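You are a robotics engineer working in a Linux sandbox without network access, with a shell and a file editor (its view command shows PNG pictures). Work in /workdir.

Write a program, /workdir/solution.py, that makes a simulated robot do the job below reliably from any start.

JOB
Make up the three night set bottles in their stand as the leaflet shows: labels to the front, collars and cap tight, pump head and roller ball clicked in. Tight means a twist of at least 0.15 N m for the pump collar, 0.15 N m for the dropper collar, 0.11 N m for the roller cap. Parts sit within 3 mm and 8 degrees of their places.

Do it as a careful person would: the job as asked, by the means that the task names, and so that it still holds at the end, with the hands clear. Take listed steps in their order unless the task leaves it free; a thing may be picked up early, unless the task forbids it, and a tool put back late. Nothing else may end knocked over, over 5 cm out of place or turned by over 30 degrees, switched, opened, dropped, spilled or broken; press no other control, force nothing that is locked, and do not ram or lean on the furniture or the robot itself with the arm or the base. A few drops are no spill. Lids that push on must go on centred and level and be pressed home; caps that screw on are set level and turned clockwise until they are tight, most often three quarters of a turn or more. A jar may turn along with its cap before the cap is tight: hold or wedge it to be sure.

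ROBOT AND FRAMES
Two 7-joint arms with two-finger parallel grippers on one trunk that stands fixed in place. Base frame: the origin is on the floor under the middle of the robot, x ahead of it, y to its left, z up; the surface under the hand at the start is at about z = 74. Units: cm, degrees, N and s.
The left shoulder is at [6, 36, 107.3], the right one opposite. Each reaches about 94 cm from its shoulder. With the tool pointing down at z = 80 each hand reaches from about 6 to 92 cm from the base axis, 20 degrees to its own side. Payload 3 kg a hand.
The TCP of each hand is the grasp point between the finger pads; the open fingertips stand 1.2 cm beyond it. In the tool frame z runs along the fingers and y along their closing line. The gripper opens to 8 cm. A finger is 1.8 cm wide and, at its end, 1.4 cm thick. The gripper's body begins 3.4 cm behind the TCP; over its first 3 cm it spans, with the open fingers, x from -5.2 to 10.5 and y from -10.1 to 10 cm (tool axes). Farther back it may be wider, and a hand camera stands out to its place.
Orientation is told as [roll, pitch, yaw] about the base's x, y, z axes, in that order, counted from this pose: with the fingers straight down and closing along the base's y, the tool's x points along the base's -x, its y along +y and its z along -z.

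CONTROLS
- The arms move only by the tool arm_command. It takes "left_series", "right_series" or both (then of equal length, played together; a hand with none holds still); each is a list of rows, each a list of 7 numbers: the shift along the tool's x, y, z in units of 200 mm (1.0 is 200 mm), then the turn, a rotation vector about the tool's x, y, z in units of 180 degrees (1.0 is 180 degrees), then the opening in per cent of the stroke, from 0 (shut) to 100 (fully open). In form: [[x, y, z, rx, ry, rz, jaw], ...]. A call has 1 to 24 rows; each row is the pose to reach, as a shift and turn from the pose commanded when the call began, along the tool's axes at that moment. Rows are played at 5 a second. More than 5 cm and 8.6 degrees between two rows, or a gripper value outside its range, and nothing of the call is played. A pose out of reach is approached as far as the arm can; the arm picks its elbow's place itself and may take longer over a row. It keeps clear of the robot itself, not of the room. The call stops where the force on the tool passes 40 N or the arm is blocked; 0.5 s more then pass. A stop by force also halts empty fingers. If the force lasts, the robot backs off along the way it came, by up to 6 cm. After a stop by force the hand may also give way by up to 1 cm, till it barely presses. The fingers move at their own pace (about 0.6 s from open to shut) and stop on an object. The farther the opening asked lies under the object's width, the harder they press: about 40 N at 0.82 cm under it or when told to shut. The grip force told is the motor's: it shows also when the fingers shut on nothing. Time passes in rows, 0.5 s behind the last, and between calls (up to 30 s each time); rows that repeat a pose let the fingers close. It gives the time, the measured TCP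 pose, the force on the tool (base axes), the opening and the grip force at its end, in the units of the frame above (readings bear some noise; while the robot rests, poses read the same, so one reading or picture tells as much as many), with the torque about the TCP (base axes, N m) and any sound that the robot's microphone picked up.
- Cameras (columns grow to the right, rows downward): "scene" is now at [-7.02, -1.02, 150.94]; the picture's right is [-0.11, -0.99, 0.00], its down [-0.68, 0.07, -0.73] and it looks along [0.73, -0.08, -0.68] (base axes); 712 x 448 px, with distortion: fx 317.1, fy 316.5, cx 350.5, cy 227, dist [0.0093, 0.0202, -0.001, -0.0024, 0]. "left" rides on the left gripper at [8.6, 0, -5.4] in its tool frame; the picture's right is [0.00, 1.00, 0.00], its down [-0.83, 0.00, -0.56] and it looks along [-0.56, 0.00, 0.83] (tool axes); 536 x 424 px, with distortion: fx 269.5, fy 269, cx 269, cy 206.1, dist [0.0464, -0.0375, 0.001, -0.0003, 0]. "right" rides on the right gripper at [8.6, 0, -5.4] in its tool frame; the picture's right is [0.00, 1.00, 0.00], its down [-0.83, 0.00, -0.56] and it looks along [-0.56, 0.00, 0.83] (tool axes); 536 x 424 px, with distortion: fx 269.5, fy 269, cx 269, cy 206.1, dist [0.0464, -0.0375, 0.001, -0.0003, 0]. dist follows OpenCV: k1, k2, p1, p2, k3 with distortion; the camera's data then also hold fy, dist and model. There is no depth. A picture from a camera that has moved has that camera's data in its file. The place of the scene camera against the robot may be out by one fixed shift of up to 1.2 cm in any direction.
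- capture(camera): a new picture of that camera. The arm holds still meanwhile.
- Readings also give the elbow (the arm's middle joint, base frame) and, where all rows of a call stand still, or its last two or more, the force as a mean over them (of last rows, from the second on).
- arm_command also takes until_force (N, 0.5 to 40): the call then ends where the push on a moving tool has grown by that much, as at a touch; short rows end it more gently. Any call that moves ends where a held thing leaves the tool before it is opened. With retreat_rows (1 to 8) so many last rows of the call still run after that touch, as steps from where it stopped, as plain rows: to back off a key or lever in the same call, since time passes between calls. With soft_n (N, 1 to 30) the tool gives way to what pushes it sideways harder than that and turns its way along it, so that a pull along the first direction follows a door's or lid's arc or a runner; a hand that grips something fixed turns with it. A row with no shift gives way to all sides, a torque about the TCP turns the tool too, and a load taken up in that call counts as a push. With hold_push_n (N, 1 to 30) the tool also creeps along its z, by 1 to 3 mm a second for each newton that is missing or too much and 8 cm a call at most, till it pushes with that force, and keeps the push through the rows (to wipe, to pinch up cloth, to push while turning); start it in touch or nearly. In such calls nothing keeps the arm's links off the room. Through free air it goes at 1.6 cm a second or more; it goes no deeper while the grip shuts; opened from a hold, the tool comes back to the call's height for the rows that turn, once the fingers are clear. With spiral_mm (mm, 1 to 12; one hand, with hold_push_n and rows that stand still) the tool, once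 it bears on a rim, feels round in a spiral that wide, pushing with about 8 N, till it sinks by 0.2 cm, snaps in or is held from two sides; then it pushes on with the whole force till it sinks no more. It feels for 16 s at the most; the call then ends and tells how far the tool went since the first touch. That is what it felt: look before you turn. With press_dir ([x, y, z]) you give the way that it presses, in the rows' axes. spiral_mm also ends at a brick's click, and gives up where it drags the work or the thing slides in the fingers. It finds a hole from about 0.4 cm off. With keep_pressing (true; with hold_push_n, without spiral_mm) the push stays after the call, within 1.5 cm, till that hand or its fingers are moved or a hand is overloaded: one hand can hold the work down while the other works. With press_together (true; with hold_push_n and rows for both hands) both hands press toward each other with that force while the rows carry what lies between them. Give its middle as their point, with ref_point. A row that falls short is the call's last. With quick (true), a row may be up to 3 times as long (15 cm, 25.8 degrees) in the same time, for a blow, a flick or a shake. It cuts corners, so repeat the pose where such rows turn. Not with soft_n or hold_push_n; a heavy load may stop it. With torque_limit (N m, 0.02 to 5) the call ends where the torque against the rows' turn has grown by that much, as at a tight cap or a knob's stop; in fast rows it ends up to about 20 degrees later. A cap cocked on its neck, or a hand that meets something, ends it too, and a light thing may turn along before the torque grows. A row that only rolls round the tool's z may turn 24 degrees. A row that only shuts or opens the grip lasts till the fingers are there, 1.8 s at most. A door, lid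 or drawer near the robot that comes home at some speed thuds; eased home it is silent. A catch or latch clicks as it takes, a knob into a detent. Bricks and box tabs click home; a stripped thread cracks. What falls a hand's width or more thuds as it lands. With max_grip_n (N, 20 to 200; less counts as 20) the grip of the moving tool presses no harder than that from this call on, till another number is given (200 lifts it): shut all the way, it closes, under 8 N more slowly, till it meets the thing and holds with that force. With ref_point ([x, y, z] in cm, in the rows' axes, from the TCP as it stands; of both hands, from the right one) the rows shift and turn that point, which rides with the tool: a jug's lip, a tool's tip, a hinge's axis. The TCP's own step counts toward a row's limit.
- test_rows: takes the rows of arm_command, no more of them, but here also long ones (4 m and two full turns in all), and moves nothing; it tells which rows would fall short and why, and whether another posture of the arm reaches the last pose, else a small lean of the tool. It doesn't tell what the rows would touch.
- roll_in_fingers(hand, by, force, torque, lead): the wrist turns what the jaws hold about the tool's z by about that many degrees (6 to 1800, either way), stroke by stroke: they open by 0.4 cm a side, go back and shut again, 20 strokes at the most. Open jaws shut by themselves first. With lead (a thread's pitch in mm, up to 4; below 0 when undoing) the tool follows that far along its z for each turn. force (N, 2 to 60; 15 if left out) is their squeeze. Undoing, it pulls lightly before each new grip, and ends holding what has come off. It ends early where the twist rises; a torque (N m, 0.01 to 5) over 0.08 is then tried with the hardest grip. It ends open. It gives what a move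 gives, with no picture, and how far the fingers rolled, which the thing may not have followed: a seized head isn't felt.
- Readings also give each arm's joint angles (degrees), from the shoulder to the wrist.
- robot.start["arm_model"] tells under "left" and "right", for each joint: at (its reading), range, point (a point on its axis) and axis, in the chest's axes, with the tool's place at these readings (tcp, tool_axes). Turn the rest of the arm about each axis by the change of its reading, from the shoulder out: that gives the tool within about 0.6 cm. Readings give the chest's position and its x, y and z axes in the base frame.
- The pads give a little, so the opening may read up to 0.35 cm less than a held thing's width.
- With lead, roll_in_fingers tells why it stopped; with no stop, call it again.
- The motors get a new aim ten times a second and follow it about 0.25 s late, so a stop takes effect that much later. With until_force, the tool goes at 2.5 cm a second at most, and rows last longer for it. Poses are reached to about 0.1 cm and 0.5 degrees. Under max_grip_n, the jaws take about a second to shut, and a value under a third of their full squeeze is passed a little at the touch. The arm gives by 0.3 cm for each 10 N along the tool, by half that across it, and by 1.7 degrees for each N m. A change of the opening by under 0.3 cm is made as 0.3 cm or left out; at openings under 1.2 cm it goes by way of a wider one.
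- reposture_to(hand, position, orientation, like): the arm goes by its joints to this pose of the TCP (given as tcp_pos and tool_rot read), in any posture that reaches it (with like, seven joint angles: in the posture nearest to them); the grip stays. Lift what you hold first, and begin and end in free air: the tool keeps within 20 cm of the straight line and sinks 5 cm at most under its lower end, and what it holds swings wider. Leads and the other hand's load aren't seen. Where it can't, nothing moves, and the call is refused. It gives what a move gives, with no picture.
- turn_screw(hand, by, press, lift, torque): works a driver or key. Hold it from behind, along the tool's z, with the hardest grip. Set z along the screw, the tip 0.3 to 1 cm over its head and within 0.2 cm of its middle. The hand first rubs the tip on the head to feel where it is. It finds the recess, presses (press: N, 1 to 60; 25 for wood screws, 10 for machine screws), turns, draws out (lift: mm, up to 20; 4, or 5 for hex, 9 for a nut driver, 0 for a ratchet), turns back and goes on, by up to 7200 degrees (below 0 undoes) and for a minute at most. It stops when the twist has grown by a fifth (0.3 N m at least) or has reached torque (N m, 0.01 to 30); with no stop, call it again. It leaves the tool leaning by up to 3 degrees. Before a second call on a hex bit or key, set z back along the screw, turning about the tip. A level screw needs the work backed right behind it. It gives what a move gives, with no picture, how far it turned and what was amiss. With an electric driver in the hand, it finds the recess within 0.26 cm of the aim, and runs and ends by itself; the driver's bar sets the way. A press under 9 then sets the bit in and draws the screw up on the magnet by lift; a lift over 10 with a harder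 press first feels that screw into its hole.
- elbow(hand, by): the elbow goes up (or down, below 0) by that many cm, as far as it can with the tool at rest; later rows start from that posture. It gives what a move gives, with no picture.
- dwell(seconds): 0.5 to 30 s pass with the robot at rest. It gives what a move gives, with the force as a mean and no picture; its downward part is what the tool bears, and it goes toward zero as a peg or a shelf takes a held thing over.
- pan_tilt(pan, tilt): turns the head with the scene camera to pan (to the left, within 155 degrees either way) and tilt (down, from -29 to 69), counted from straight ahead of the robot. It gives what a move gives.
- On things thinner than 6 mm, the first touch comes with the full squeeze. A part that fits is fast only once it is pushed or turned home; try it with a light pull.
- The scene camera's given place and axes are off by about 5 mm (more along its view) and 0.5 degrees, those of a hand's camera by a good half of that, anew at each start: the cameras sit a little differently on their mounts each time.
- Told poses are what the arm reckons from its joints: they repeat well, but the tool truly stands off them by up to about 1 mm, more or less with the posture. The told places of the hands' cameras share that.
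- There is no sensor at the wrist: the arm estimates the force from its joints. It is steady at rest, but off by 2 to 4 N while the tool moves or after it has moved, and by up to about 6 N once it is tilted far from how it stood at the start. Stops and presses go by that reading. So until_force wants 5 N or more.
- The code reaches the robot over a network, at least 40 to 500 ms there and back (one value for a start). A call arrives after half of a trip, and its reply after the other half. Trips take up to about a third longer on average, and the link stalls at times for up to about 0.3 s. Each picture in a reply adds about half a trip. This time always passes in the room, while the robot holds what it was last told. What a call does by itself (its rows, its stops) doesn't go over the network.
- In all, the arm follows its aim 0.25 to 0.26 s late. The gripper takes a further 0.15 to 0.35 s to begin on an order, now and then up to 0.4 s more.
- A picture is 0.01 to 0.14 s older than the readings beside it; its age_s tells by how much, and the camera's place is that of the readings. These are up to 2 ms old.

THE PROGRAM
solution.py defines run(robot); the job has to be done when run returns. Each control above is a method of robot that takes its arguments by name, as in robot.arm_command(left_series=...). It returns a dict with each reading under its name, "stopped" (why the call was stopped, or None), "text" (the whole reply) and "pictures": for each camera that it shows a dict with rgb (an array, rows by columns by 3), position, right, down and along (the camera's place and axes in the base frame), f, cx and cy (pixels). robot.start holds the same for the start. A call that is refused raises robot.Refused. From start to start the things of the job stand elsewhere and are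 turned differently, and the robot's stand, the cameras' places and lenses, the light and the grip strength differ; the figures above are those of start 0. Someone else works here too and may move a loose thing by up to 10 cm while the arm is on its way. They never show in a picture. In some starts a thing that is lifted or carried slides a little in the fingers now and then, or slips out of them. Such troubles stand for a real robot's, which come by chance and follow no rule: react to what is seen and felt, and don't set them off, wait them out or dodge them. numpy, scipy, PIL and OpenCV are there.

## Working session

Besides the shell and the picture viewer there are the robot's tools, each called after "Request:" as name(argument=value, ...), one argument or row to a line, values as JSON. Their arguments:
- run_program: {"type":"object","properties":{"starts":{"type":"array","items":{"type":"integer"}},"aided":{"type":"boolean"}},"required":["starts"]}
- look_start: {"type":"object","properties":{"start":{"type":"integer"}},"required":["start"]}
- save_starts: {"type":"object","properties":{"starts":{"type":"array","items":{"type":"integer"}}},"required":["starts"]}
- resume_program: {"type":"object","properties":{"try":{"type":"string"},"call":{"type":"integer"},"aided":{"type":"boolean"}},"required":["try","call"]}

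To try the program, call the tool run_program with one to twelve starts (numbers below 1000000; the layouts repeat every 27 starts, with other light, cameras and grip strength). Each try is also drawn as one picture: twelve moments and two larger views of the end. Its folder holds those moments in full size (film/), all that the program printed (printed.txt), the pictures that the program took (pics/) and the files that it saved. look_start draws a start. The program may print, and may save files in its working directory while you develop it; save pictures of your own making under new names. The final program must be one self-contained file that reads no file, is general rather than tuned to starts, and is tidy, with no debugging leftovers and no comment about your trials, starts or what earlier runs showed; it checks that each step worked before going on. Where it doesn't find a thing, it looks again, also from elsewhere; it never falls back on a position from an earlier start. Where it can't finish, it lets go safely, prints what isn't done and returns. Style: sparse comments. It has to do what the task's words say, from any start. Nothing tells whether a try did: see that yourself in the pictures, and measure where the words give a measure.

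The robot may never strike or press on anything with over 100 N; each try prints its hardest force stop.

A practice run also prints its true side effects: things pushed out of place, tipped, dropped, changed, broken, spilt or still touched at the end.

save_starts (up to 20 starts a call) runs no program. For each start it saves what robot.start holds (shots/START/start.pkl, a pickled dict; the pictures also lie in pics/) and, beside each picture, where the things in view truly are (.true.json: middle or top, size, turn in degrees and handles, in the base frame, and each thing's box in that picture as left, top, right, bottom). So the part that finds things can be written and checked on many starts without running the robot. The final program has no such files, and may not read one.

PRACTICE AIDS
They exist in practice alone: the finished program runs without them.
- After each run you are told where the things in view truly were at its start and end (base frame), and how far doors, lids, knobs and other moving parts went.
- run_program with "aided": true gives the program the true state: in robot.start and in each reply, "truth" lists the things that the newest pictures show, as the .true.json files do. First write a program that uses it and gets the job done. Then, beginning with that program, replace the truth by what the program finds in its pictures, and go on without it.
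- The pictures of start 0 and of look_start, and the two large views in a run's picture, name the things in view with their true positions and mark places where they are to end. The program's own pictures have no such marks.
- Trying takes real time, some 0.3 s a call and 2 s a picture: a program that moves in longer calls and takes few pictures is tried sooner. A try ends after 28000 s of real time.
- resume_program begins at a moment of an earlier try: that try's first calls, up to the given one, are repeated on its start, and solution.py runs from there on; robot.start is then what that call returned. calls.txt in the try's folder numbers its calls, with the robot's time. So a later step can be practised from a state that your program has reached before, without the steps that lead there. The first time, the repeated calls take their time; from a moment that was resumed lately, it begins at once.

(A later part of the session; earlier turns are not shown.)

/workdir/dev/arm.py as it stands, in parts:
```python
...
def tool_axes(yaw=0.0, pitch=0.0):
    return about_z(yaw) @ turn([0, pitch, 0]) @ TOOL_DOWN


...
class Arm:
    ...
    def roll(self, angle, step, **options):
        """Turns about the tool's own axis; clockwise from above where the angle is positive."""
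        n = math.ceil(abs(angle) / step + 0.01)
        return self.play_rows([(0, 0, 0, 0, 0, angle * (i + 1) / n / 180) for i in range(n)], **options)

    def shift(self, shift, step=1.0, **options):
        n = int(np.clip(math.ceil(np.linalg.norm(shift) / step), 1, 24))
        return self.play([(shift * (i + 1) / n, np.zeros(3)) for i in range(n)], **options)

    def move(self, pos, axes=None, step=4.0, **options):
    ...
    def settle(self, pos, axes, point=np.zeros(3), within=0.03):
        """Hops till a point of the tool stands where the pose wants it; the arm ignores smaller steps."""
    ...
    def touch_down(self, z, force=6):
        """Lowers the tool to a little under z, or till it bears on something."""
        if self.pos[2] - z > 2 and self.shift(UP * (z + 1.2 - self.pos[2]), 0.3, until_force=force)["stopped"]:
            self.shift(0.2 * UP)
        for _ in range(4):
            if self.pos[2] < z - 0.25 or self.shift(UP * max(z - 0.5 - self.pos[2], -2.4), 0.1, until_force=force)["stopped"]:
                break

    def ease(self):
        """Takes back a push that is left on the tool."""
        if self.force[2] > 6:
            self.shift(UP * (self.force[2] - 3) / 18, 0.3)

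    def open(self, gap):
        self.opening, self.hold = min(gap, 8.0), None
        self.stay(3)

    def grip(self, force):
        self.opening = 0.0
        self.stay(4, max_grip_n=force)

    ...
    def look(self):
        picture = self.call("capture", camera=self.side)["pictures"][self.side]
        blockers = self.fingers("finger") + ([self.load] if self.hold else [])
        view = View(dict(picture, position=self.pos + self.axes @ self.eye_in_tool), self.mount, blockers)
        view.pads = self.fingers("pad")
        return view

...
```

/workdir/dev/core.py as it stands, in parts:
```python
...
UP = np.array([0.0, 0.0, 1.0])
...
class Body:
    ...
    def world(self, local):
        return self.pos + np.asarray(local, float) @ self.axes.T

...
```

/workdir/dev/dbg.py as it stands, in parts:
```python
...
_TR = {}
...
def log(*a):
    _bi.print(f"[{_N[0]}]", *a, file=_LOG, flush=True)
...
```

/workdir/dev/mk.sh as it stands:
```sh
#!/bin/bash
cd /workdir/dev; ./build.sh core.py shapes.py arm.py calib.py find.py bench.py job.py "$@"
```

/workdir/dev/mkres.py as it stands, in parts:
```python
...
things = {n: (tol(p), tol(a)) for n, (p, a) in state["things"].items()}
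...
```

```bash
cd /workdir; ls -d runs/03[2-9]* runs/04*; cut -c1-215 runs/032_start3/log.txt | sed 's/stops so far.*//' | head -70
```

```text
runs/032_start3
runs/033_start3
runs/034_start3
runs/035_start3
runs/036_start3
runs/037_start3
runs/038_start3
runs/039_start3
runs/040_start3
runs/041_start3
runs/042_start3
runs/043_start3
runs/044_start3
runs/045_start3
runs/046_start3
runs/047_start3
runs/048_start3
runs/049_start3
[1]   302s l arm_1  p[73.42 10.54 87.53] r[0.2, 0.1, 74.8] F[-0.9, -0.8, -1.2] Tz0.09 g4.62/0.0 
[2]   303s l arm_3  p[73.44 10.58 85.78] r[0.2, 0.1, 74.8] F[0.4, -0.7, 1.5] Tz0.03 g4.62/0.1 
[3]   304s l arm_2  p[73.43 10.6  85.55] r[0.2, 0.1, 74.8] F[-0.2, 0.3, 3.0] Tz-0.07 g4.62/0.0 
[4]   306s l arm_4 {'max_grip_n': 60} p[73.43 10.63 85.51] r[-0.2, -0.1, 75.2] F[-0.8, 0.6, 1.8] Tz-0.16 g3.1/31.9 
[5]   capture left
[5] TRUE pump collar [73.4, 10.6, 85.2] [84.3, 86.1] -145.0 0 {}
[5] TRUE pump stem [73.6, 10.6, 82.9] [77.7, 88.1] -48.0 1 {}
[5] TRUE lotion bottle [73.4, 10.6, 79.8] [74.8, 84.8] -95.0 0 {}
[6]   307s l arm_24 {'torque_limit': 0.3} p[73.46 10.6  85.51] r[-0.2, 0.0, 68.5] F[-2.2, -1.0, -0.3] Tz0.11 g3.1/31.9 
[6] TURNED 6.699650932909066 None [0.13, -0.02, 0.11]
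[7]   capture left
[7] TRUE pump collar [73.5, 10.6, 85.2] [84.3, 86.1] -151.0 1 {}
[7] TRUE pump stem [73.6, 10.6, 82.9] [77.7, 88.1] -50.0 1 {}
[7] TRUE lotion bottle [73.4, 10.6, 79.8] [74.8, 84.8] -95.0 1 {}
[8]   313s l arm_24 {'torque_limit': 0.45} p[73.44 10.58 85.39] r[-0.5, 0.1, -27.1] F[-1.2, 0.3, -1.4] Tz0.04 g3.1/31.8 
[8] TURNED 95.59912731366407 None [-0.02, -0.06, 0.04]
[9]   capture left
[9] TRUE pump collar [73.4, 10.6, 85.1] [84.2, 86.0] 113.0 0 {}
[9] TRUE pump stem [73.6, 10.5, 82.8] [77.6, 88.0] -69.0 2 {}
[9] TRUE lotion bottle [73.4, 10.6, 79.8] [74.8, 84.8] -96.0 0 {}
[10]   319s l arm_24 {'torque_limit': 0.6} p[73.43 10.62 85.33] r[-0.4, 0.2, -123.2] F[-4.6, -1.8, 1.0] Tz-0.01 g3.1/32.4 
[10] TURNED 96.09947640308566 None [0.4, -0.02, -0.01]
[11]   capture left
[11] TRUE pump collar [73.4, 10.6, 85.0] [84.1, 85.9] 17.0 0 {}
[11] TRUE pump stem [73.5, 10.6, 82.7] [77.5, 88.0] -78.0 2 {}
[11] TRUE lotion bottle [73.4, 10.6, 79.8] [74.8, 84.8] -96.0 0 {}
[12]   320s l arm_3  p[73.49 10.59 85.34] r[-0.4, 0.3, -123.2] F[-3.5, -0.9, 2.2] Tz-0.05 g4.4/0.0 
[13]   324s l arm_18  p[73.44 10.54 85.31] r[-0.5, 0.2, -24.3] F[-0.7, 0.0, 2.0] Tz-0.08 g4.4/0.1 
[14]   328s l arm_18  p[73.53 10.66 85.36] r[0.2, 0.1, 75.0] F[-0.1, 0.1, 0.7] Tz-0.06 g4.4/0.0 
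[15]   329s l arm_2  p[73.49 10.55 85.34] r[0.1, 0.1, 75.0] F[-2.9, -0.9, 0.9] Tz0.04 g4.4/0.0 
[16]   330s l arm_2  p[73.4  10.59 85.39] r[0.1, 0.1, 75.0] F[-0.6, -1.3, 1.6] Tz0.02 g4.4/0.0 
[17]   332s l arm_4 {'max_grip_n': 60} p[73.38 10.59 85.39] r[0.3, -0.1, 75.0] F[-1.0, -0.2, 1.3] Tz-0.04 g3.13/31.4 
[18]   338s l arm_24 {'torque_limit': 0.8} p[73.42 10.62 85.33] r[0.6, -0.4, -20.7] F[-1.3, -0.1, 0.9] Tz-0.03 g3.13/31.7 
[18] TURNED 95.69633469400051 None [-0.14, 0.04, -0.03]
[19]   capture left
[19] TRUE pump collar [73.5, 10.6, 84.9] [84.0, 85.8] -79.0 0 {}
[19] TRUE pump stem [73.6, 10.6, 82.7] [77.4, 87.9] -98.0 2 {}
[19] TRUE lotion bottle [73.5, 10.6, 79.8] [74.8, 84.8] -97.0 0 {}
[20]   343s l arm_24 {'torque_limit': 1.0} p[73.45 10.63 85.26] r[0.5, -0.5, -117.0] F[-0.7, -2.3, 1.5] Tz0.01 g3.13/31.7 
[20] TURNED 96.29982553078945 None [0.16, 0.21, 0.01]
[21]   capture left
[21] TRUE pump collar [73.4, 10.6, 84.9] [84.0, 85.8] -174.0 0 {}
[21] TRUE pump stem [73.6, 10.5, 82.6] [77.3, 87.8] -111.0 2 {}
[21] TRUE lotion bottle [73.4, 10.6, 79.8] [74.8, 84.8] -96.0 0 {}
[22]   345s l arm_3  p[73.45 10.63 85.25] r[0.5, -0.5, -117.0] F[-0.6, -2.5, 1.3] Tz0.0 g4.43/0.0 
[23]   349s l arm_17  p[73.41 10.58 85.19] r[0.2, -0.6, -21.1] F[-2.7, 0.0, 1.5] Tz-0.08 g4.43/0.1 
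[24]   353s l arm_17  p[73.44 10.55 85.31] r[-0.1, -0.2, 75.3] F[-1.4, -2.0, -0.8] Tz-0.12 g4.43/0.0 
[25]   355s l arm_4 {'max_grip_n': 60} p[73.41 10.69 85.28] r[-0.1, -0.2, 75.2] F[-0.4, -3.0, -0.3] Tz-0.07 g3.1/31.9 
[26]   361s l arm_24 {'torque_limit': 1.0} p[73.47 10.64 85.21] r[0.1, -0.1, -20.8] F[-2.1, -1.8, 1.4] Tz0.05 g3.1/32.1 
[26] TURNED 95.99947640149024 None [0.35, -0.14, 0.05]
[27]   capture left
[27] TRUE pump collar [73.4, 10.7, 84.8] [83.9, 85.7] 89.0 0 {}
[27] TRUE pump stem [73.6, 10.6, 82.5] [77.3, 87.7] -129.0 2 {}
[27] TRUE lotion bottle [73.4, 10.6, 79.8] [74.8, 84.8] -96.0 1 {}
[28]   366s l arm_24 {'torque_limit': 1.3} p[73.48 10.61 85.1 ] r[0.2, -0.4, -116.5] F[-0.6, -0.1, 0.4] Tz0.27 g3.1/32.1 
[28] TURNED 95.6987782752835 None [-0.08, -0.01, 0.27]
[29]   capture left
[29] TRUE pump collar [73.5, 10.6, 84.7] [83.8, 85.6] -6.0 0 {}
[29] TRUE pump stem [73.6, 10.6, 82.4] [77.2, 87.7] -144.0 1 {}
[29] TRUE lotion bottle [73.5, 10.6, 79.8] [74.8, 84.8] -97.0 0 {}
[30]   368s l arm_3  p[73.48 10.61 85.1 ] r[0.2, -0.4, -117.0] F[-0.5, 0.2, 0.5] Tz0.11 g4.4/0.0 
[31]   372s l arm_17  p[73.45 10.66 85.09] r[0.2, -0.3, -20.5] F[-0.6, -0.2, 1.9] Tz0.04 g4.4/0.0 
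[32]   376s l arm_17  p[73.49 10.5  85.15] r[-0.2, 0.0, 74.8] F[-2.3, -1.5, 0.8] Tz-0.2 g4.4/0.1 
[33]   377s l arm_2  p[73.45 10.58 85.11] r[-0.2, -0.1, 74.7] F[-2.0, -1.6, 1.0] Tz0.17 g4.4/0.1 
[34]   378s l arm_4 {'max_grip_n': 60} p[73.44 10.58 85.1 ] r[-0.4, -0.1, 74.7] F[-0.9, -1.4, 1.0] Tz0.08 g3.08/31.9 
[35]   384s l arm_24 {'torque_limit': 1.3} p[73.5  10.64 85.04] r[-0.2, 0.4, -21.2] F[1.9, -0.4, 1.1] Tz0.3 g3.05/31.5 
[35] TURNED 95.89790559958116 None [0.17, -0.07, 0.3]
[36]   capture left
[36] TRUE pump collar [73.4, 10.6, 84.6] [83.7, 85.6] -97.0 0 {}
[36] TRUE pump stem [73.6, 10.6, 82.4] [77.1, 87.6] -142.0 1 {}
```

```bash
cd /workdir; for r in 033 034 035; do echo == $r; tail -22 runs/${r}_start3/solution.py | cut -c1-200; grep -v "arm_\|capture" runs/${r}_start3/log.txt | cut -c1-130 | head -36; done
```

```text
== 033
    a.opening = 0
    def regrip():
        a.open(4.4); a.move(C + UP * .3, tool_axes(Y), 1); a.settle(C, tool_axes(Y)); a.grip(60)
    def check(tag):
        a.look(); T("pump collar", "pump stem", "lotion bottle")
        a.shift([0, 0, .6], .3); a.look()
        up = _TR["lotion bottle"]["foot_top_z"][0] > 74.95
        log("RESULT", tag, "ENGAGED" if up else "free", _TR["pump stem"]["foot_top_z"], _TR["pump collar"]["foot_top_z"])
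        a.shift([0, 0, -.6], .3)
        return up
    def trial(tag, depth, side=lambda k: np.zeros(3), tilt=lambda k: np.zeros(3), dive=0):
        regrip()
        a.shift(D * depth, .5)
        rows = [(side(k) + D * dive * k, rotvec(turn(tilt(k)) @ about_z(-4 * k))) for k in range(1, 25)]
        r = a.play(rows, torque_limit=1.0)
        if not r["stopped"]: a.shift(-D * depth - side(24) - D * dive * 24, .5)
        a.move(a.pos, tool_axes(a.yaw))
        return check(tag)
    circ = lambda r: lambda k: r * min(k / 3, 1, (24 - k) / 3) * np.array([math.cos(k * .6), math.sin(k * .6), 0])
    for tag, kw in (("straight", dict(depth=2.3)), ("side.3", dict(depth=1.9, side=circ(.3))), ("tilt3", dict(depth=1.9, tilt=circ(3))), ("side.6", dict(depth=1.9, side=circ(.6))), ("dive", dict(depth
        if trial(tag, **kw): break
    a.open(4.4); a.shift([0, 0, 4]); a.look(); T("pump collar", "pump stem", "lotion bottle")
[10] TRUE pump collar [73.4, 10.6, 85.6] [84.7, 86.5] -126.0 1 {}
[10] TRUE pump stem [73.5, 10.6, 83.1] [77.9, 88.3] -83.0 1 {}
[10] TRUE lotion bottle [73.4, 10.6, 79.8] [74.8, 84.8] -96.0 0 {}
[12] RESULT straight free [77.9, 88.3] [85.2, 87.0]
[24] TRUE pump collar [73.4, 10.6, 85.9] [85.0, 86.9] 144.0 1 {}
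[24] TRUE pump stem [73.5, 10.6, 83.1] [77.9, 88.4] -88.0 2 {}
[24] TRUE lotion bottle [73.4, 10.6, 79.8] [74.8, 84.8] -96.0 0 {}
[26] RESULT side.3 free [77.9, 88.4] [85.6, 87.5]
[36] TRUE pump collar [73.5, 10.5, 85.6] [84.7, 86.6] 53.0 1 {}
[36] TRUE pump stem [73.5, 10.6, 83.1] [77.9, 88.4] -111.0 1 {}
[36] TRUE lotion bottle [73.4, 10.6, 79.8] [74.8, 84.8] -96.0 0 {}
[38] RESULT tilt3 free [77.9, 88.4] [85.3, 87.2]
[51] TRUE pump collar [73.5, 10.5, 85.9] [84.9, 86.8] -36.0 1 {}
[51] TRUE pump stem [73.5, 10.6, 83.1] [77.9, 88.4] -144.0 2 {}
[51] TRUE lotion bottle [73.4, 10.6, 79.8] [74.8, 84.8] -96.0 0 {}
[53] RESULT side.6 free [77.9, 88.4] [85.4, 87.3]
[62] TRUE pump collar [73.5, 10.6, 85.4] [84.4, 86.3] -59.0 1 {}
[62] TRUE pump stem [73.6, 10.6, 83.1] [77.9, 88.3] -151.0 1 {}
[62] TRUE lotion bottle [73.4, 10.6, 79.8] [74.8, 84.8] -95.0 0 {}
[64] RESULT dive free [77.9, 88.3] [84.8, 86.7]
[68] TRUE pump collar [73.4, 10.6, 85.4] [84.5, 86.3] -59.0 1 {}
[68] TRUE pump stem [73.5, 10.6, 83.1] [77.9, 88.3] -150.0 1 {}
[68] TRUE lotion bottle [73.4, 10.6, 79.8] [74.8, 84.8] -95.0 0 {}
== 034

    a = L
    C = np.array([73.42, 10.57, 86.2]); D = np.array([-.17, .05, -1]); Y = 75
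    a.opening = 0
    def TT():
        a.look(); log("TRUE", *[f"{n[:8]} {_TR[n]['centre']} {_TR[n]['foot_top_z']} y{_TR[n]['yaw']} t{_TR[n]['tilt']} |" for n in ("pump collar", "pump stem", "lotion bottle")])
    def regrip():
        a.open(4.4); a.move(C + UP * .3, tool_axes(Y), 1); a.settle(C, tool_axes(Y), within=.06); a.grip(60)
    def check(tag):
        a.move([*C[:2], a.pos[2] + .6], tool_axes(a.yaw), .3); a.look()
        up = _TR["lotion bottle"]["foot_top_z"][0] > 74.95
        log("RESULT", tag, "ENGAGED" if up else "free", _TR["pump stem"]["foot_top_z"], _TR["pump collar"]["foot_top_z"])
        a.shift([0, 0, -.6], .3)
        return up
    def trial(tag, push, rate, n, **k):
        regrip()
        r = a.play([(np.zeros(3), UP * -rate * k) for k in range(1, n + 1)], torque_limit=.6, hold_push_n=push, **k)
        TT()
        return check(tag)
    for tag, args in (("28", (28, 10, 16)), ("30", (30, 10, 16)), ("30b", (30, 4, 24))):
        if trial(tag, *args): break
    a.open(4.4); a.shift([0, 0, 4]); TT()
[6] TRUE pump col [73.6, 10.5, 85.3] [84.4, 86.3] y170.0 t1 | pump ste [73.7, 10.5, 83.1] [77.8, 88.3] y-83.0 t1 | lotion b [73.5,
[8] RESULT 28 free [77.8, 88.3] [84.4, 86.3]
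[15] TRUE pump col [73.6, 10.5, 85.3] [84.4, 86.2] y81.0 t1 | pump ste [73.6, 10.5, 83.1] [77.8, 88.3] y-32.0 t1 | lotion b [73.5,
[17] RESULT 30 free [77.8, 88.3] [84.4, 86.2]
[25] TRUE pump col [73.7, 10.5, 85.3] [84.4, 86.3] y84.0 t1 | pump ste [73.7, 10.5, 83.1] [77.9, 88.3] y51.0 t1 | lotion b [73.5, 
[27] RESULT 30b free [77.8, 88.3] [84.4, 86.3]
[31] TRUE pump col [73.4, 10.5, 85.4] [84.4, 86.3] y85.0 t1 | pump ste [73.5, 10.6, 83.1] [77.9, 88.4] y52.0 t1 | lotion b [73.4, 
== 035
            r = a.call("roll_in_fingers", hand=a.side, by=by, force=15, torque=torque, lead=3); a.opening = a.gap; a.look(); T(name)
            if "stopped:" in r["text"]: break


    a = L
    C = np.array([73.42, 10.57, 86.2]); D = np.array([-.17, .05, -1]); Y = 75
    a.opening = 0
    def TT():
        a.look(); log("TRUE", *[f"{n[:8]} {_TR[n]['centre']} {_TR[n]['foot_top_z']} y{_TR[n]['yaw']} t{_TR[n]['tilt']} |" for n in ("pump collar", "pump stem", "lotion bottle")])
    def regrip():
        a.open(4.4); a.move(C + UP * .3, tool_axes(Y), 1); a.settle(C, tool_axes(Y), within=.06); a.grip(60)
    def check(tag):
        a.move([*C[:2], a.pos[2] + .6], tool_axes(a.yaw), .3); a.look()
        up = _TR["lotion bottle"]["foot_top_z"][0] > 74.95
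        log("RESULT", tag, "ENGAGED" if up else "free", _TR["pump stem"]["foot_top_z"], _TR["pump collar"]["foot_top_z"])
        a.shift([0, 0, -.6], .3)
        return up
    TT()
    a.stay(3, hold_push_n=28); TT()
    for i in range(4):
        r = a.play([(np.zeros(3), UP * -5 * k) for k in range(1, 5)], torque_limit=.6, hold_push_n=28); TT()
    a.open(4.4); a.shift([0, 0, 5]); TT()
[1] TRUE pump col [73.7, 10.5, 85.4] [84.5, 86.3] y-148.0 t1 | pump ste [73.7, 10.5, 83.2] [77.9, 88.4] y-116.0 t1 | lotion b [73.
[3] TRUE pump col [73.8, 10.5, 85.4] [84.4, 86.3] y-148.0 t1 | pump ste [73.8, 10.5, 83.1] [77.9, 88.3] y-116.0 t1 | lotion b [73.
[5] TRUE pump col [73.9, 10.5, 85.4] [84.4, 86.3] y-168.0 t1 | pump ste [73.9, 10.5, 83.1] [77.9, 88.3] y-121.0 t1 | lotion b [73.
[7] TRUE pump col [73.9, 10.4, 85.4] [84.4, 86.3] y172.0 t1 | pump ste [73.9, 10.5, 83.1] [77.9, 88.3] y-123.0 t1 | lotion b [73.6
[9] TRUE pump col [73.9, 10.5, 85.4] [84.4, 86.3] y152.0 t1 | pump ste [73.9, 10.5, 83.1] [77.9, 88.3] y-126.0 t1 | lotion b [73.6
[11] TRUE pump col [73.9, 10.4, 85.4] [84.4, 86.3] y132.0 t1 | pump ste [73.9, 10.5, 83.1] [77.9, 88.3] y-126.0 t1 | lotion b [73.
[14] TRUE pump col [73.3, 10.5, 85.4] [84.4, 86.4] y133.0 t2 | pump ste [73.5, 10.6, 83.1] [77.9, 88.4] y-125.0 t2 | lotion b [73.
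```

```bash
cd /workdir; for r in 036 037 038; do echo == $r; head -3 runs/${r}_start3/calls.txt; tail -9 runs/${r}_start3/solution.py | cut -c1-220; grep -v "arm_\|capture" runs/${r}_start3/log.txt | cut -c1-175 | head -24; done
```

```text
== 036
1 1.2 s arm_command
2 2.6 s arm_command
3 3.4 s arm_command
        a.open(4.4); a.move(C + UP * .3, tool_axes(Y), 1); a.settle(C, tool_axes(Y), within=.06); a.grip(60)
    def check(tag):
        a.move([*C[:2], a.pos[2] + .6], tool_axes(a.yaw), .3); a.look()
        up = _TR["lotion bottle"]["foot_top_z"][0] > 74.95
        log("RESULT", tag, "ENGAGED" if up else "free", _TR["pump stem"]["foot_top_z"], _TR["pump collar"]["foot_top_z"])
        a.shift([0, 0, -.6], .3)
        return up
    r = a.play([(np.zeros(3), UP * -10 * k) for k in range(1, 25)], torque_limit=.4, hold_push_n=28); TT()
    a.open(4.4); a.shift([0, 0, 5]); TT()
[2] TRUE pump col [74.0, 10.4, 85.5] [84.5, 86.4] y82.0 t2 | pump ste [74.0, 10.4, 83.2] [77.9, 88.4] y-128.0 t2 | lotion b [73.7, 10.5, 79.9] [74.8, 85.0] y-95.0 t4 |
[5] TRUE pump col [73.3, 10.6, 85.4] [84.4, 86.4] y84.0 t2 | pump ste [73.5, 10.6, 83.1] [77.9, 88.4] y-126.0 t2 | lotion b [73.4, 10.6, 79.8] [74.8, 84.8] y-95.0 t0 |
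== 037
1 1.2 s arm_command
2 2.6 s arm_command
3 3.4 s arm_command
        a.look(); log("TRUE", *[f"{n[:8]} {_TR[n]['centre']} {_TR[n]['foot_top_z']} y{_TR[n]['yaw']} t{_TR[n]['tilt']} |" for n in ("pump stem", "lotion bottle")])
    for h in (1.7, 1.7, 3, 3, 4.5, 4.5, 6, 6):
        a.move(P + UP * (h + .3), A, 1); a.settle(P + UP * h, A)
        a.open(3); log("DROP", h); TT()
        t = _TR["pump stem"]
        if t["foot_top_z"][0] < 77.8: break
        g = np.array([73.47, 10.56, t["foot_top_z"][0] + 7.8 + 1.5])
        a.move(g + UP * .3, A, 1.5); a.settle(g, A, within=.06); a.grip(40)
    a.open(3); a.shift([0, 0, 3]); TT()
[5] DROP 1.7
[6] TRUE pump ste [73.4, 10.6, 83.1] [77.9, 88.3] y-77.0 t1 | lotion b [73.3, 10.5, 79.8] [74.8, 84.8] y-95.0 t0 |
[15] DROP 1.7
[16] TRUE pump ste [73.4, 10.6, 83.1] [77.9, 88.4] y-78.0 t1 | lotion b [73.3, 10.6, 79.8] [74.8, 84.8] y-95.0 t0 |
[23] DROP 3
[24] TRUE pump ste [73.4, 10.6, 83.1] [77.9, 88.4] y-83.0 t2 | lotion b [73.3, 10.6, 79.8] [74.8, 84.8] y-94.0 t0 |
[32] DROP 3
[33] TRUE pump ste [73.4, 10.6, 83.1] [77.9, 88.4] y-71.0 t1 | lotion b [73.3, 10.6, 79.8] [74.8, 84.8] y-94.0 t0 |
[43] DROP 4.5
[44] TRUE pump ste [73.4, 10.6, 83.1] [77.9, 88.4] y-71.0 t2 | lotion b [73.3, 10.6, 79.8] [74.8, 84.8] y-94.0 t0 |
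[51] DROP 4.5
[52] TRUE pump ste [73.4, 10.6, 83.1] [77.9, 88.4] y-82.0 t2 | lotion b [73.3, 10.5, 79.8] [74.8, 84.8] y-94.0 t0 |
[58] DROP 6
[59] TRUE pump ste [73.4, 10.6, 83.1] [77.9, 88.4] y-82.0 t2 | lotion b [73.3, 10.5, 79.8] [74.8, 84.8] y-94.0 t0 |
[65] DROP 6
[66] TRUE pump ste [73.4, 10.6, 83.1] [77.9, 88.4] y-76.0 t3 | lotion b [73.3, 10.6, 79.8] [74.8, 84.8] y-95.0 t0 |
[72] TRUE pump ste [73.4, 10.6, 83.1] [77.9, 88.4] y-85.0 t3 | lotion b [73.3, 10.6, 79.8] [74.8, 84.8] y-95.0 t0 |
== 038
1 1.2 s arm_command
2 2.6 s arm_command
3 3.4 s arm_command
        a.move([69, 37, 92], tool_axes()); a.move([69, 37, 76.4]); a.open(4.5); a.move([69, 37, 92])
        A = tool_axes(-4.3); a.opening = 3; a.move([73.47, 10.56, 92], A); TT()
        g = np.array([73.47, 10.56, _TR["pump stem"]["foot_top_z"][0] + 7.8 + 1.5])
        a.move(g + UP * .3, A, 1.5); a.settle(g, A, within=.06); a.grip(40); TT()
        for i in range(7):
            a.shift(D * .3, .1); TT()
        a.shift(-D * 2.1, .3); TT()
        for i in range(5):
            a.shift(-D * .3, .1); TT()
[1] TRUE pump col [73.5, 10.6, 84.9] [84.0, 85.8] y-79.0 t0 | pump ste [73.6, 10.6, 82.7] [77.4, 87.9] y-98.0 t2 | lotion b [73.5, 10.6, 79.8] [74.8, 84.8] y-97.0 t0 |
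[7] TRUE pump col [73.5, 10.6, 85.1] [84.2, 86.0] y114.0 t0 | pump ste [73.6, 10.6, 82.8] [77.5, 88.0] y-90.0 t1 | lotion b [73.4, 10.6, 79.8] [74.8, 84.8] y-93.0 t0 |
[13] TRUE pump col [73.5, 10.5, 85.3] [84.4, 86.2] y-54.0 t0 | pump ste [73.6, 10.5, 82.9] [77.6, 88.1] y-89.0 t1 | lotion b [73.5, 10.6, 79.8] [74.8, 84.8] y-93.0 t0 |
[24] TRUE pump col [73.4, 10.5, 85.4] [84.5, 86.3] y138.0 t0 | pump ste [73.6, 10.5, 83.0] [77.8, 88.2] y-84.0 t1 | lotion b [73.4, 10.6, 79.8] [74.8, 84.8] y-94.0 t0 |
[26] TRUE pump col [73.4, 10.6, 86.4] [85.5, 87.3] y137.0 t0 | pump ste [73.5, 10.6, 83.1] [77.9, 88.4] y-81.0 t2 | lotion b [73.4, 10.6, 79.8] [74.8, 84.8] y-94.0 t0 |
[28] TRUE pump col [73.4, 10.6, 90.4] [89.5, 91.3] y137.0 t0 | pump ste [73.5, 10.6, 83.1] [77.9, 88.4] y-81.0 t2 | lotion b [73.4, 10.6, 79.8] [74.8, 84.8] y-94.0 t0 |
[34] TRUE pump col [68.9, 37.0, 75.3] [74.4, 76.2] y61.0 t0 | pump ste [73.5, 10.6, 83.1] [77.9, 88.4] y-81.0 t2 | lotion b [73.4, 10.6, 79.8] [74.8, 84.8] y-94.0 t0 |
[38] TRUE pump col [68.9, 37.0, 75.3] [74.4, 76.2] y61.0 t0 | pump ste [73.5, 10.5, 83.1] [77.9, 88.4] y-80.0 t2 | lotion b [73.4, 10.6, 79.8] [74.8, 84.8] y-94.0 t0 |
[40] TRUE pump col [68.9, 37.0, 75.3] [74.4, 76.2] y61.0 t0 | pump ste [73.6, 10.5, 83.1] [77.9, 88.4] y-80.0 t2 | lotion b [73.4, 10.6, 79.8] [74.8, 84.8] y-94.0 t0 |
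[42] TRUE pump col [68.9, 37.0, 75.3] [74.4, 76.2] y61.0 t0 | pump ste [73.6, 10.5, 83.1] [77.9, 88.3] y-80.0 t1 | lotion b [73.5, 10.5, 79.8] [74.8, 84.8] y-94.0 t0 |
[44] TRUE pump col [68.9, 37.0, 75.3] [74.4, 76.2] y61.0 t0 | pump ste [73.6, 10.5, 83.1] [77.9, 88.3] y-80.0 t1 | lotion b [73.5, 10.5, 79.8] [74.8, 84.8] y-94.0 t0 |
[46] TRUE pump col [68.9, 37.0, 75.3] [74.4, 76.2] y61.0 t0 | pump ste [73.6, 10.5, 83.1] [77.9, 88.3] y-80.0 t2 | lotion b [73.5, 10.5, 79.8] [74.8, 84.8] y-94.0 t0 |
[48] TRUE pump col [68.9, 37.0, 75.3] [74.4, 76.2] y61.0 t0 | pump ste [73.6, 10.5, 83.1] [77.9, 88.3] y-80.0 t2 | lotion b [73.5, 10.5, 79.8] [74.8, 84.8] y-95.0 t0 |
[50] TRUE pump col [68.9, 37.0, 75.3] [74.4, 76.2] y61.0 t0 | pump ste [73.6, 10.5, 83.1] [77.9, 88.3] y-80.0 t2 | lotion b [73.5, 10.5, 79.8] [74.8, 84.8] y-95.0 t0 |
[52] TRUE pump col [68.9, 37.0, 75.3] [74.4, 76.2] y61.0 t0 | pump ste [73.6, 10.5, 83.1] [77.9, 88.3] y-80.0 t2 | lotion b [73.5, 10.5, 79.8] [74.8, 84.8] y-95.0 t0 |
[54] TRUE pump col [68.9, 37.0, 75.3] [74.4, 76.2] y61.0 t0 | pump ste [73.5, 10.5, 83.1] [77.9, 88.4] y-80.0 t2 | lotion b [73.4, 10.5, 79.8] [74.8, 84.8] y-95.0 t0 |
[56] TRUE pump col [68.9, 37.0, 75.3] [74.4, 76.2] y61.0 t0 | pump ste [73.6, 10.5, 83.4] [78.1, 88.6] y-80.0 t2 | lotion b [73.4, 10.5, 79.8] [74.8, 84.8] y-95.0 t0 |
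[58] TRUE pump col [68.9, 37.0, 75.3] [74.4, 76.2] y61.0 t0 | pump ste [73.6, 10.5, 83.7] [78.4, 88.9] y-80.0 t2 | lotion b [73.4, 10.5, 79.8] [74.8, 84.8] y-95.0 t0 |
[60] TRUE pump col [68.9, 37.0, 75.3] [74.4, 76.2] y61.0 t0 | pump ste [73.7, 10.5, 84.0] [78.8, 89.3] y-80.0 t2 | lotion b [73.5, 10.5, 79.8] [74.8, 84.9] y-95.0 t1 |
[62] TRUE pump col [68.9, 37.0, 75.3] [74.4, 76.2] y61.0 t0 | pump ste [73.7, 10.5, 84.3] [79.0, 89.5] y-80.0 t2 | lotion b [73.5, 10.5, 79.8] [74.8, 84.9] y-95.0 t1 |
[64] TRUE pump col [68.9, 37.0, 75.3] [74.4, 76.2] y61.0 t0 | pump ste [73.7, 10.5, 84.6] [79.4, 89.9] y-80.0 t2 | lotion b [73.5, 10.5, 79.8] [74.8, 84.9] y-95.0 t1 |
```

```bash
cd /workdir/dev; grep -n "^\[3\(2[6-9]\|3[0-2]\)\]" ../runs/069_start3/log.txt | cut -c1-200; cat > x11.py <<'EOF'
def experiment(job):
    a, b = job.arms
    P = a.pos.copy(); A = a.axes; bottle = job.things["lotion bottle"]
    def S(tag): a.look(); log(tag, round(a.yaw, 1), a.twist, a.force, a.pos, *[f"{_TR[n]['centre'][2]} {_TR[n]['foot_top_z']} y{_TR[n]['yaw']} t{_TR[n]['tilt']} |" for n in ("pump collar", "pump stem", "lotion bottle")], _TR["stand"]["yaw"])
    Q = np.r_[bottle.world((0, 0, 10))[:2], 85.3]
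    S("start")
    a.open(4.6); A = tool_axes(a.yaw + 70); a.move(Q + UP * 2, A, 1); a.move(Q + UP * .3, A, 1); a.settle(Q, A, within=.04); S("at")
    a.touch_down(84.5); S("touch")
    for k in range(3):
        a.shift(-.55 * UP, .2); S("press")
    a.grip(30); S("grip")
    for j in range(6):
        a.roll(8 if j < 3 else 30, 4); S("turn")
    a.ease(); a.open(4.6); a.shift(UP); S("open")
EOF
python3 mkres.py 069_start3 331 x11.py
```

```text
441:[326]   458s l arm_3  p[73.44 10.48 92.49] r[0.3, 0.2, -4.7] F[-1.6, 1.3, 0.7] Tz0.1 g1.08/16.6
442:[327]   459s l arm_2  p[73.54 10.54 92.42] r[0.3, 0.2, -4.7] F[-0.5, -0.2, 1.7] Tz0.0 g1.08/16.5
443:[328]   460s l arm_2  p[73.51 10.53 92.41] r[0.3, 0.2, -4.7] F[-1.9, 0.1, 2.2] Tz0.07 g1.08/16.7
444:[328] DROP 11 0 4.62 1.08 0.017 0.028 0.024 0.015 -0.299 0.3 -0.199
445:[329]   461s l arm_1  p[73.5  10.54 92.39] r[0.3, 0.2, -4.7] F[-1.7, 0.1, 1.7] Tz-0.1 g1.89/0.1
446:[330]   462s l arm_3  p[73.44 10.54 88.14] r[-0.1, -0.3, -4.2] F[-0.3, 1.8, 2.2] Tz-0.13 g2.4/0.1
447:[331]   capture left
448:[331] REST 12 331 85.2 84.3 86.1 -99.0 0 82.9 77.7 88.2 -95.0 1 79.8 74.8 84.8 -95.0 0 | 0.78 0.53 [-0.02 -0.1   0.96] 1.4
449:[332]   463s l arm_2  p[73.46 10.58 87.74] r[-0.1, -0.3, -4.2] F[-1.5, 1.1, 2.4] Tz-0.25 g2.4/0.0
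['lotion bottle', 'serum bottle', 'eye gel bottle', 'pump stem', 'pump collar'] None
```

Request:
resume_program(
  try="069_start3",
  call=331,
  aided=true,
)

```text
start 3: the program ran to its end; ended at 492 s after 32 calls; force stops 0; side effects: none; picture: runs/075_start3/film.png
truly, at the start (base frame, cm): bottle stand middle [72.9, 4.2, 75.4], turned -94.0 degrees; lotion bottle middle [76.0, 34.5, 79.4], turned -76.0 degrees; serum bottle middle [77.2, -14.7, 78.4], turned -104.0 degrees; eye gel bottle middle [76.0, 24.0, 78.0], turned -102.0 degrees; pump stem middle [76.5, 41.0, 79.8], turned -90.0 degrees; dropper pipette middle [79.5, -31.5, 79.2], turned -84.0 degrees; pump collar middle [69.0, 37.0, 75.3], turned -90.0 degrees; pump head middle [69.2, 27.8, 75.3], turned -20.0 degrees; dropper collar middle [70.6, -18.9, 75.3], turned -84.0 degrees; roller ball middle [72.6, -32.3, 75.7], turned -84.0 degrees; roller cap middle [75.2, -24.5, 76.0], turned -84.0 degrees; left serum tray middle [73.0, 31.5, 78.2], turned -90.0 degrees; right serum tray middle [75.0, -22.5, 77.3], turned -84.0 degrees
truly, at the end (base frame, cm): bottle stand middle [72.9, 4.2, 75.4], turned -95.0 degrees; lotion bottle middle [73.4, 10.6, 79.8], turned -95.0 degrees; serum bottle middle [72.9, 4.2, 78.8], turned -94.0 degrees; eye gel bottle middle [72.4, -1.8, 78.4], turned -94.0 degrees; pump stem middle [73.5, 10.6, 83.1], turned 151.0 degrees; dropper pipette middle [79.5, -31.5, 79.2], turned -84.0 degrees; pump collar middle [73.5, 10.6, 85.4], turned 146.0 degrees; pump head middle [69.2, 27.8, 75.3], turned -20.0 degrees; dropper collar middle [70.6, -18.9, 75.3], turned -84.0 degrees; roller ball middle [72.6, -32.3, 75.7], turned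 -84.0 degrees; roller cap middle [75.2, -24.5, 76.0], turned -84.0 degrees; left serum tray middle [73.0, 31.5, 78.2], turned -90.0 degrees; night set leaflet middle [105.0, 15.0, 87.3], turned -88.0 degrees; right serum tray middle [75.0, -22.5, 77.3], turned -84.0 degrees
```

```bash
cd /workdir; cat > dev/s.sh <<'EOF'
#!/bin/bash
d=${1:-$(ls -d /workdir/runs/* | tail -1)}
grep -vE "^\[[0-9]+\]   " $d/log.txt | grep -E "^\[[0-9]+\] [a-z]" | cut -c1-${2:-200}
EOF
chmod +x dev/s.sh; dev/s.sh
```

```text
[1] start -4.2 -0.13 [-0.3  1.8  2.1] [73.44 10.56 88.14] 85.2 [84.3, 86.1] y-99.0 t0 | 82.9 [77.7, 88.2] y-95.0 t1 | 79.8 [74.8, 84.8] y-95.0 t0 | -94.0
[6] at 66.0 -0.12 [ 0.  -1.7  0.4] [73.47 10.56 85.32] 85.2 [84.3, 86.1] y-99.0 t0 | 82.9 [77.7, 88.2] y-95.0 t1 | 79.8 [74.8, 84.8] y-95.0 t0 | -94.0
[8] touch 66.0 0.1 [-3.2 -1.1  3.5] [73.55 10.55 84.88] 85.4 [84.4, 86.4] y-100.0 t2 | 83.1 [77.9, 88.3] y-97.0 t1 | 79.8 [74.8, 84.8] y-94.0 t0 | -94.0
[10] press 66.0 0.24 [-1.8 -1.4 12.2] [73.61 10.51 84.9 ] 85.5 [84.4, 86.7] y-97.0 t8 | 83.1 [77.9, 88.3] y-97.0 t1 | 79.8 [74.8, 84.8] y-94.0 t0 | -94.0
[12] press 66.0 0.15 [-1.1 -1.2 19.7] [73.72 10.39 84.86] 85.4 [84.3, 86.5] y-98.0 t6 | 83.1 [77.8, 88.3] y-97.0 t3 | 79.8 [74.8, 84.8] y-94.0 t0 | -94.0
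[14] press 66.0 0.15 [-2.6 -2.1 25.9] [73.79 10.33 84.8 ] 85.4 [84.2, 86.6] y-111.0 t7 | 83.1 [77.8, 88.4] y-97.0 t4 | 79.8 [74.8, 84.8] y-94.0 t0 | -94.0
[16] grip 65.8 -0.07 [-2.9  0.3 27.6] [73.74 10.35 84.81] 86.0 [84.9, 87.2] y-103.0 t7 | 83.1 [77.8, 88.3] y-97.0 t3 | 79.8 [74.8, 84.8] y-94.0 t0 | -94.0
[18] turn 58.1 0.01 [-3.8 -2.9 27.4] [73.68 10.32 84.8 ] 86.0 [84.8, 87.2] y-111.0 t8 | 83.0 [77.8, 88.3] y-105.0 t3 | 79.8 [74.8, 84.8] y-94.0 t0 | -94.0
[20] turn 49.9 0.15 [-6.  -1.5 28.5] [73.68 10.32 84.82] 86.0 [84.8, 87.2] y-119.0 t7 | 83.0 [77.8, 88.3] y-113.0 t3 | 79.8 [74.8, 84.8] y-95.0 t0 | -94.0
[22] turn 42.0 -0.09 [-6.3 -0.6 29.3] [73.65 10.32 84.83] 86.0 [84.9, 87.2] y-127.0 t8 | 83.1 [77.8, 88.3] y-121.0 t3 | 79.8 [74.8, 84.8] y-95.0 t0 | -94.0
[24] turn 11.9 0.27 [-8.   1.2 29.6] [73.58 10.36 84.78] 86.0 [84.8, 87.2] y-157.0 t7 | 83.0 [77.8, 88.3] y-150.0 t2 | 79.8 [74.8, 84.8] y-95.0 t1 | -95.0
[26] turn -17.8 -0.1 [-7.5  2.5 27.6] [73.59 10.42 84.79] 86.0 [84.9, 87.2] y175.0 t7 | 83.0 [77.8, 88.3] y-179.0 t1 | 79.8 [74.8, 84.8] y-95.0 t1 | -95.0
[28] turn -47.9 -0.07 [-5.6 -0.5 29.6] [73.63 10.44 84.81] 86.1 [84.9, 87.2] y146.0 t6 | 83.1 [77.8, 88.3] y151.0 t1 | 79.8 [74.8, 84.8] y-95.0 t0 | -95.0
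[32] open -47.9 -0.14 [-2.2 -0.5 -0.5] [73.48 10.55 85.52] 85.4 [84.5, 86.3] y146.0 t1 | 83.1 [77.9, 88.3] y151.0 t1 | 79.8 [74.8, 84.8] y-95.0 t0 | -95.0
```

```bash
cd /workdir; for r in 044 045 047 048; do echo == $r; wc -l runs/${r}_start3/calls.txt; grep -c "arm_\|capture" runs/${r}_start3/log.txt;  tail -14 runs/${r}_start3/solution.py | cut -c1-200; grep -v "arm_\|capture" runs/${r}_start3/log.txt | cut -c1-175 | head -8; done; head -12 runs/047_start3/log.txt | cut -c1-200
```

```text
== 044
274 runs/044_start3/calls.txt
109
    for h in (1, 1, 1.2, 2, 2, 3, 3):
        again()
        a.move(X + UP * (86.5 + h), A, 1); a.settle(X + UP * (86.23 + h), A)
        a.open(4.4); log("DROP collar", h); TT()
        if caught(): break
    if not caught() and _TR["pump collar"]["centre"][2] > 85.5:
        again(); a.move(X + UP * a.pos[2], A); a.shift([0, 0, -2], .1, until_force=6); a.open(4.4); TT()
    for h in (1.5, 1.5, 3, 3, 4.5, 4.5, 6, 6):
        if caught(): break
        t = _TR["pump stem"]; g = np.array([73.46, 10.56, t["foot_top_z"][1] - .7])
        a.move(g + UP * .3, A, 1.5); a.settle(g, A, within=.06); a.grip(40)
        a.move(X + UP * (87.95 + h), A, 1); a.settle(X + UP * (87.65 + h), A)
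        a.open(4.4); log("DROP both", h); TT()
    a.shift([0, 0, 5]); TT()
[3] TRUE pump col [73.4, 10.5, 85.4] [84.4, 86.3] y-23.0 t1 | pump ste [73.5, 10.6, 83.1] [77.9, 88.4] y-55.0 t1 | lotion b [73.4, 10.6, 79.8] [74.8, 84.8] y-95.0 t0 |
[10] DROP collar 1
[11] TRUE pump col [73.4, 10.5, 85.4] [84.4, 86.4] y-26.0 t2 | pump ste [73.5, 10.6, 83.1] [77.9, 88.4] y-54.0 t2 | lotion b [73.4, 10.6, 79.8] [74.8, 84.8] y-95.0 t0 |
[18] DROP collar 1
[19] TRUE pump col [73.4, 10.5, 85.4] [84.4, 86.4] y-27.0 t2 | pump ste [73.5, 10.6, 83.1] [77.9, 88.4] y-55.0 t2 | lotion b [73.4, 10.6, 79.8] [74.8, 84.8] y-95.0 t0 |
[28] DROP collar 1.2
[29] TRUE pump col [73.4, 10.6, 85.4] [84.4, 86.4] y-30.0 t2 | pump ste [73.5, 10.6, 83.1] [77.9, 88.4] y-53.0 t2 | lotion b [73.4, 10.6, 79.8] [74.8, 84.8] y-95.0 t0 |
[36] DROP collar 2
== 045
372 runs/045_start3/calls.txt
207
    caught = lambda: _TR["pump collar"]["centre"][2] < 85.29
    a.open(4.4); a.move(a.pos, A); TT()
    for h in (3, 4, 5, 6) * 6:
        t = _TR["pump stem"]; g = np.array([73.46, 10.56, t["foot_top_z"][1] - .7])
        a.opening = 2.4
        a.move(g + UP * .3, A, 1.5); a.settle(g, A, within=.08); a.grip(40)
        a.move(X + UP * (87.95 + h), A, 1); a.settle(X + UP * (87.65 + h), A, within=.05)
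        a.open(2.4); TT(); log("DROP both", h, caught(), _TR["pump collar"]["centre"], _TR["pump collar"]["tilt"], _TR["pump stem"]["tilt"], a.pos)
        if caught():
            a.opening = 4.4; g = X + UP * 86.1
            a.move(g + UP * .3, A, 1.5); a.settle(g, A, within=.08); a.grip(40)
            a.play([(UP * .012 * k, UP * 8 * k) for k in range(1, 13)]); a.shift([0, 0, .2]); a.open(4.4); a.move(X + UP * 89, A); TT()
            if caught(): log("STILL"); break
    a.shift([0, 0, 5]); TT()
[3] TRUE pump col [73.4, 10.5, 85.4] [84.4, 86.3] y-23.0 t1 | pump ste [73.5, 10.6, 83.1] [77.9, 88.4] y-55.0 t1 | lotion b [73.4, 10.6, 79.8] [74.8, 84.8] y-95.0 t0 |
[10] TRUE pump col [73.5, 10.6, 85.4] [84.5, 86.3] y-21.0 t1 | pump ste [73.5, 10.6, 83.1] [77.9, 88.3] y-54.0 t1 | lotion b [73.4, 10.6, 79.8] [74.8, 84.8] y-94.0 t0 |
[10] DROP both 3 False [73.5, 10.6, 85.4] 1 1 [73.43 10.58 90.56]
[20] TRUE pump col [73.4, 10.6, 85.4] [84.4, 86.3] y-21.0 t1 | pump ste [73.5, 10.6, 83.1] [77.9, 88.4] y-53.0 t1 | lotion b [73.4, 10.6, 79.8] [74.8, 84.8] y-94.0 t0 |
[20] DROP both 4 False [73.4, 10.6, 85.4] 1 1 [73.48 10.58 91.59]
[27] TRUE pump col [73.4, 10.6, 85.4] [84.4, 86.4] y-15.0 t2 | pump ste [73.5, 10.6, 83.1] [77.9, 88.4] y-49.0 t2 | lotion b [73.4, 10.6, 79.8] [74.8, 84.8] y-94.0 t0 |
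[27] DROP both 5 False [73.4, 10.6, 85.4] 2 2 [73.42 10.55 92.64]
[34] TRUE pump col [73.4, 10.6, 85.4] [84.4, 86.4] y-16.0 t2 | pump ste [73.5, 10.6, 83.1] [77.9, 88.4] y-48.0 t2 | lotion b [73.4, 10.6, 79.8] [74.8, 84.8] y-94.0 t0 |
== 047
276 runs/047_start3/calls.txt
46
        a.open(4.4); a.move(C + UP * .3, tool_axes(Y), 1); a.settle(C, tool_axes(Y), within=.06); a.grip(60)
    def check(tag):
        a.move([*C[:2], a.pos[2] + .6], tool_axes(a.yaw), .3); a.look()
        up = _TR["lotion bottle"]["foot_top_z"][0] > 74.95
        log("RESULT", tag, "ENGAGED" if up else "free", _TR["pump stem"]["foot_top_z"], _TR["pump collar"]["foot_top_z"])
        a.shift([0, 0, -.6], .3)
        return up
    X = np.array([73.43, 10.57, 84.85])
    a.open(4.4); a.move(X + UP * .3, tool_axes(75), 1); a.settle(X, tool_axes(75), within=.05); a.grip(60)
    for i in range(19):
        r = a.play([(UP * -.003 * k, UP * -3.4 * k) for k in (1, 2, 3)] + [(UP * -.009, UP * -10.2)] * 2)
        a.look()
        log("STEP", i, "hand", round(a.yaw, 1), "Tz", r["left_ft_torque"][2], "collar", _TR["pump collar"]["yaw"], _TR["pump collar"]["foot_top_z"], "bottle", _TR["lotion bottle"]["yaw"], "stand", _TR
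    a.open(4.4); a.shift([0, 0, 5]); TT()
[7] STEP 0 hand 65.0 Tz -0.08 collar 158.0 [83.6, 85.4] bottle -97.0 stand -95.0 None
[9] STEP 1 hand 54.8 Tz 0.08 collar 148.0 [83.6, 85.4] bottle -97.0 stand -95.0 None
[11] STEP 2 hand 44.7 Tz 0.02 collar 138.0 [83.6, 85.4] bottle -97.0 stand -95.0 None
[13] STEP 3 hand 34.4 Tz 0.03 collar 127.0 [83.6, 85.4] bottle -97.0 stand -95.0 None
[15] STEP 4 hand 24.5 Tz 0.14 collar 117.0 [83.6, 85.4] bottle -97.0 stand -95.0 None
[17] STEP 5 hand 14.4 Tz 0.16 collar 107.0 [83.6, 85.4] bottle -97.0 stand -95.0 None
[19] STEP 6 hand 3.9 Tz 0.07 collar 104.0 [83.6, 85.4] bottle -97.0 stand -95.0 None
[21] STEP 7 hand -5.9 Tz 0.42 collar 99.0 [83.6, 85.4] bottle -97.0 stand -95.0 None
== 048
301 runs/048_start3/calls.txt
71
        a.move([*C[:2], a.pos[2] + .6], tool_axes(a.yaw), .3); a.look()
        up = _TR["lotion bottle"]["foot_top_z"][0] > 74.95
        log("RESULT", tag, "ENGAGED" if up else "free", _TR["pump stem"]["foot_top_z"], _TR["pump collar"]["foot_top_z"])
        a.shift([0, 0, -.6], .3)
        return up
    X = np.array([73.43, 10.57, 84.85])
    a.open(4.4); a.move(X + UP * .3, tool_axes(75), 1); a.settle(X, tool_axes(75), within=.05); a.grip(200)
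    a.play([(UP * -.003 * k, UP * -4 * k) for k in range(1, 9)])
    a.shift(D * 1.5, .1)
    for i in range(30):
        r = a.play([(UP * 0, UP * -2.5 * k) for k in (1, 2, 2, 2)])
        a.look()
        log("STEP", i, "hand", round(a.yaw, 1), "Tz", r["left_ft_torque"][2], "Fz", a.force[2], "collar-bottle", _TR["pump collar"]["yaw"] - _TR["lotion bottle"]["yaw"], "collar-hand", _TR["pump colla
    a.open(4.4); a.shift([0, 0, 5]); TT()
[10] STEP 0 hand 38.5 Tz 0.0 Fz 24.3 collar-bottle 228.0 collar-hand 94.0 [83.6, 85.4] stand -95.0 None
[12] STEP 1 hand 33.1 Tz 0.17 Fz 25.6 collar-bottle 222.0 collar-hand 93.0 [83.6, 85.4] stand -95.0 None
[14] STEP 2 hand 28.4 Tz 0.02 Fz 25.8 collar-bottle 218.0 collar-hand 94.0 [83.6, 85.4] stand -95.0 None
[16] STEP 3 hand 23.6 Tz -0.14 Fz 24.5 collar-bottle 213.0 collar-hand 93.0 [83.6, 85.4] stand -95.0 None
[18] STEP 4 hand 18.3 Tz 0.26 Fz 24.0 collar-bottle 209.0 collar-hand 94.0 [83.6, 85.4] stand -95.0 None
[20] STEP 5 hand 13.5 Tz 0.18 Fz 25.3 collar-bottle 206.0 collar-hand 96.0 [83.6, 85.4] stand -95.0 None
[22] STEP 6 hand 8.7 Tz 0.31 Fz 22.7 collar-bottle 202.0 collar-hand 96.0 [83.6, 85.4] stand -95.0 None
[24] STEP 7 hand 3.3 Tz 0.14 Fz 20.6 collar-bottle 201.0 collar-hand 101.0 [83.6, 85.4] stand -95.0 None
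[1]   405s l arm_3  p[73.45 10.56 88.96] r[0.2, -0.3, 74.9] F[0.2, 0.2, 1.4] Tz0.25 g4.43/0.0 stops so far: 1, the hardest at 56 N
[2]   406s l arm_5  p[73.43 10.55 85.21] r[0.0, 0.2, 74.9] F[-1.0, -0.1, 2.2] Tz-0.2 g4.43/0.1 stops so far: 1, the hardest at 56 N
[3]   407s l arm_2  p[73.44 10.67 84.81] r[0.1, 0.2, 74.9] F[-1.7, 0.1, 2.3] Tz0.0 g4.43/0.0 stops so far: 1, the hardest at 56 N
[4]   408s l arm_2  p[73.46 10.57 84.9 ] r[0.0, 0.2, 74.9] F[0.4, -0.5, 1.6] Tz0.04 g4.43/0.1 stops so far: 1, the hardest at 56 N
[5]   410s l arm_4 {'max_grip_n': 60} p[73.44 10.57 84.77] r[0.0, 0.2, 74.9] F[-1.3, -1.8, 2.1] Tz0.01 g3.16/31.6 stops so far: 1, the hardest at 56 N
[6]   412s l arm_5  p[73.44 10.56 84.78] r[0.0, 0.1, 65.0] F[-1.1, 1.1, 1.6] Tz-0.08 g3.16/32.2 stops so far: 1, the hardest at 56 N
[7]   capture left
[7] STEP 0 hand 65.0 Tz -0.08 collar 158.0 [83.6, 85.4] bottle -97.0 stand -95.0 None
[8]   413s l arm_5  p[73.44 10.56 84.76] r[0.0, 0.1, 54.8] F[-1.2, -0.4, 1.6] Tz0.08 g3.16/32.0 stops so far: 1, the hardest at 56 N
[9]   capture left
[9] STEP 1 hand 54.8 Tz 0.08 collar 148.0 [83.6, 85.4] bottle -97.0 stand -95.0 None
[10]   415s l arm_5  p[73.43 10.56 84.75] r[0.0, 0.1, 44.7] F[-0.4, -1.4, 2.5] Tz0.02 g3.16/32.5 stops so far: 1, the hardest at 56 N
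```

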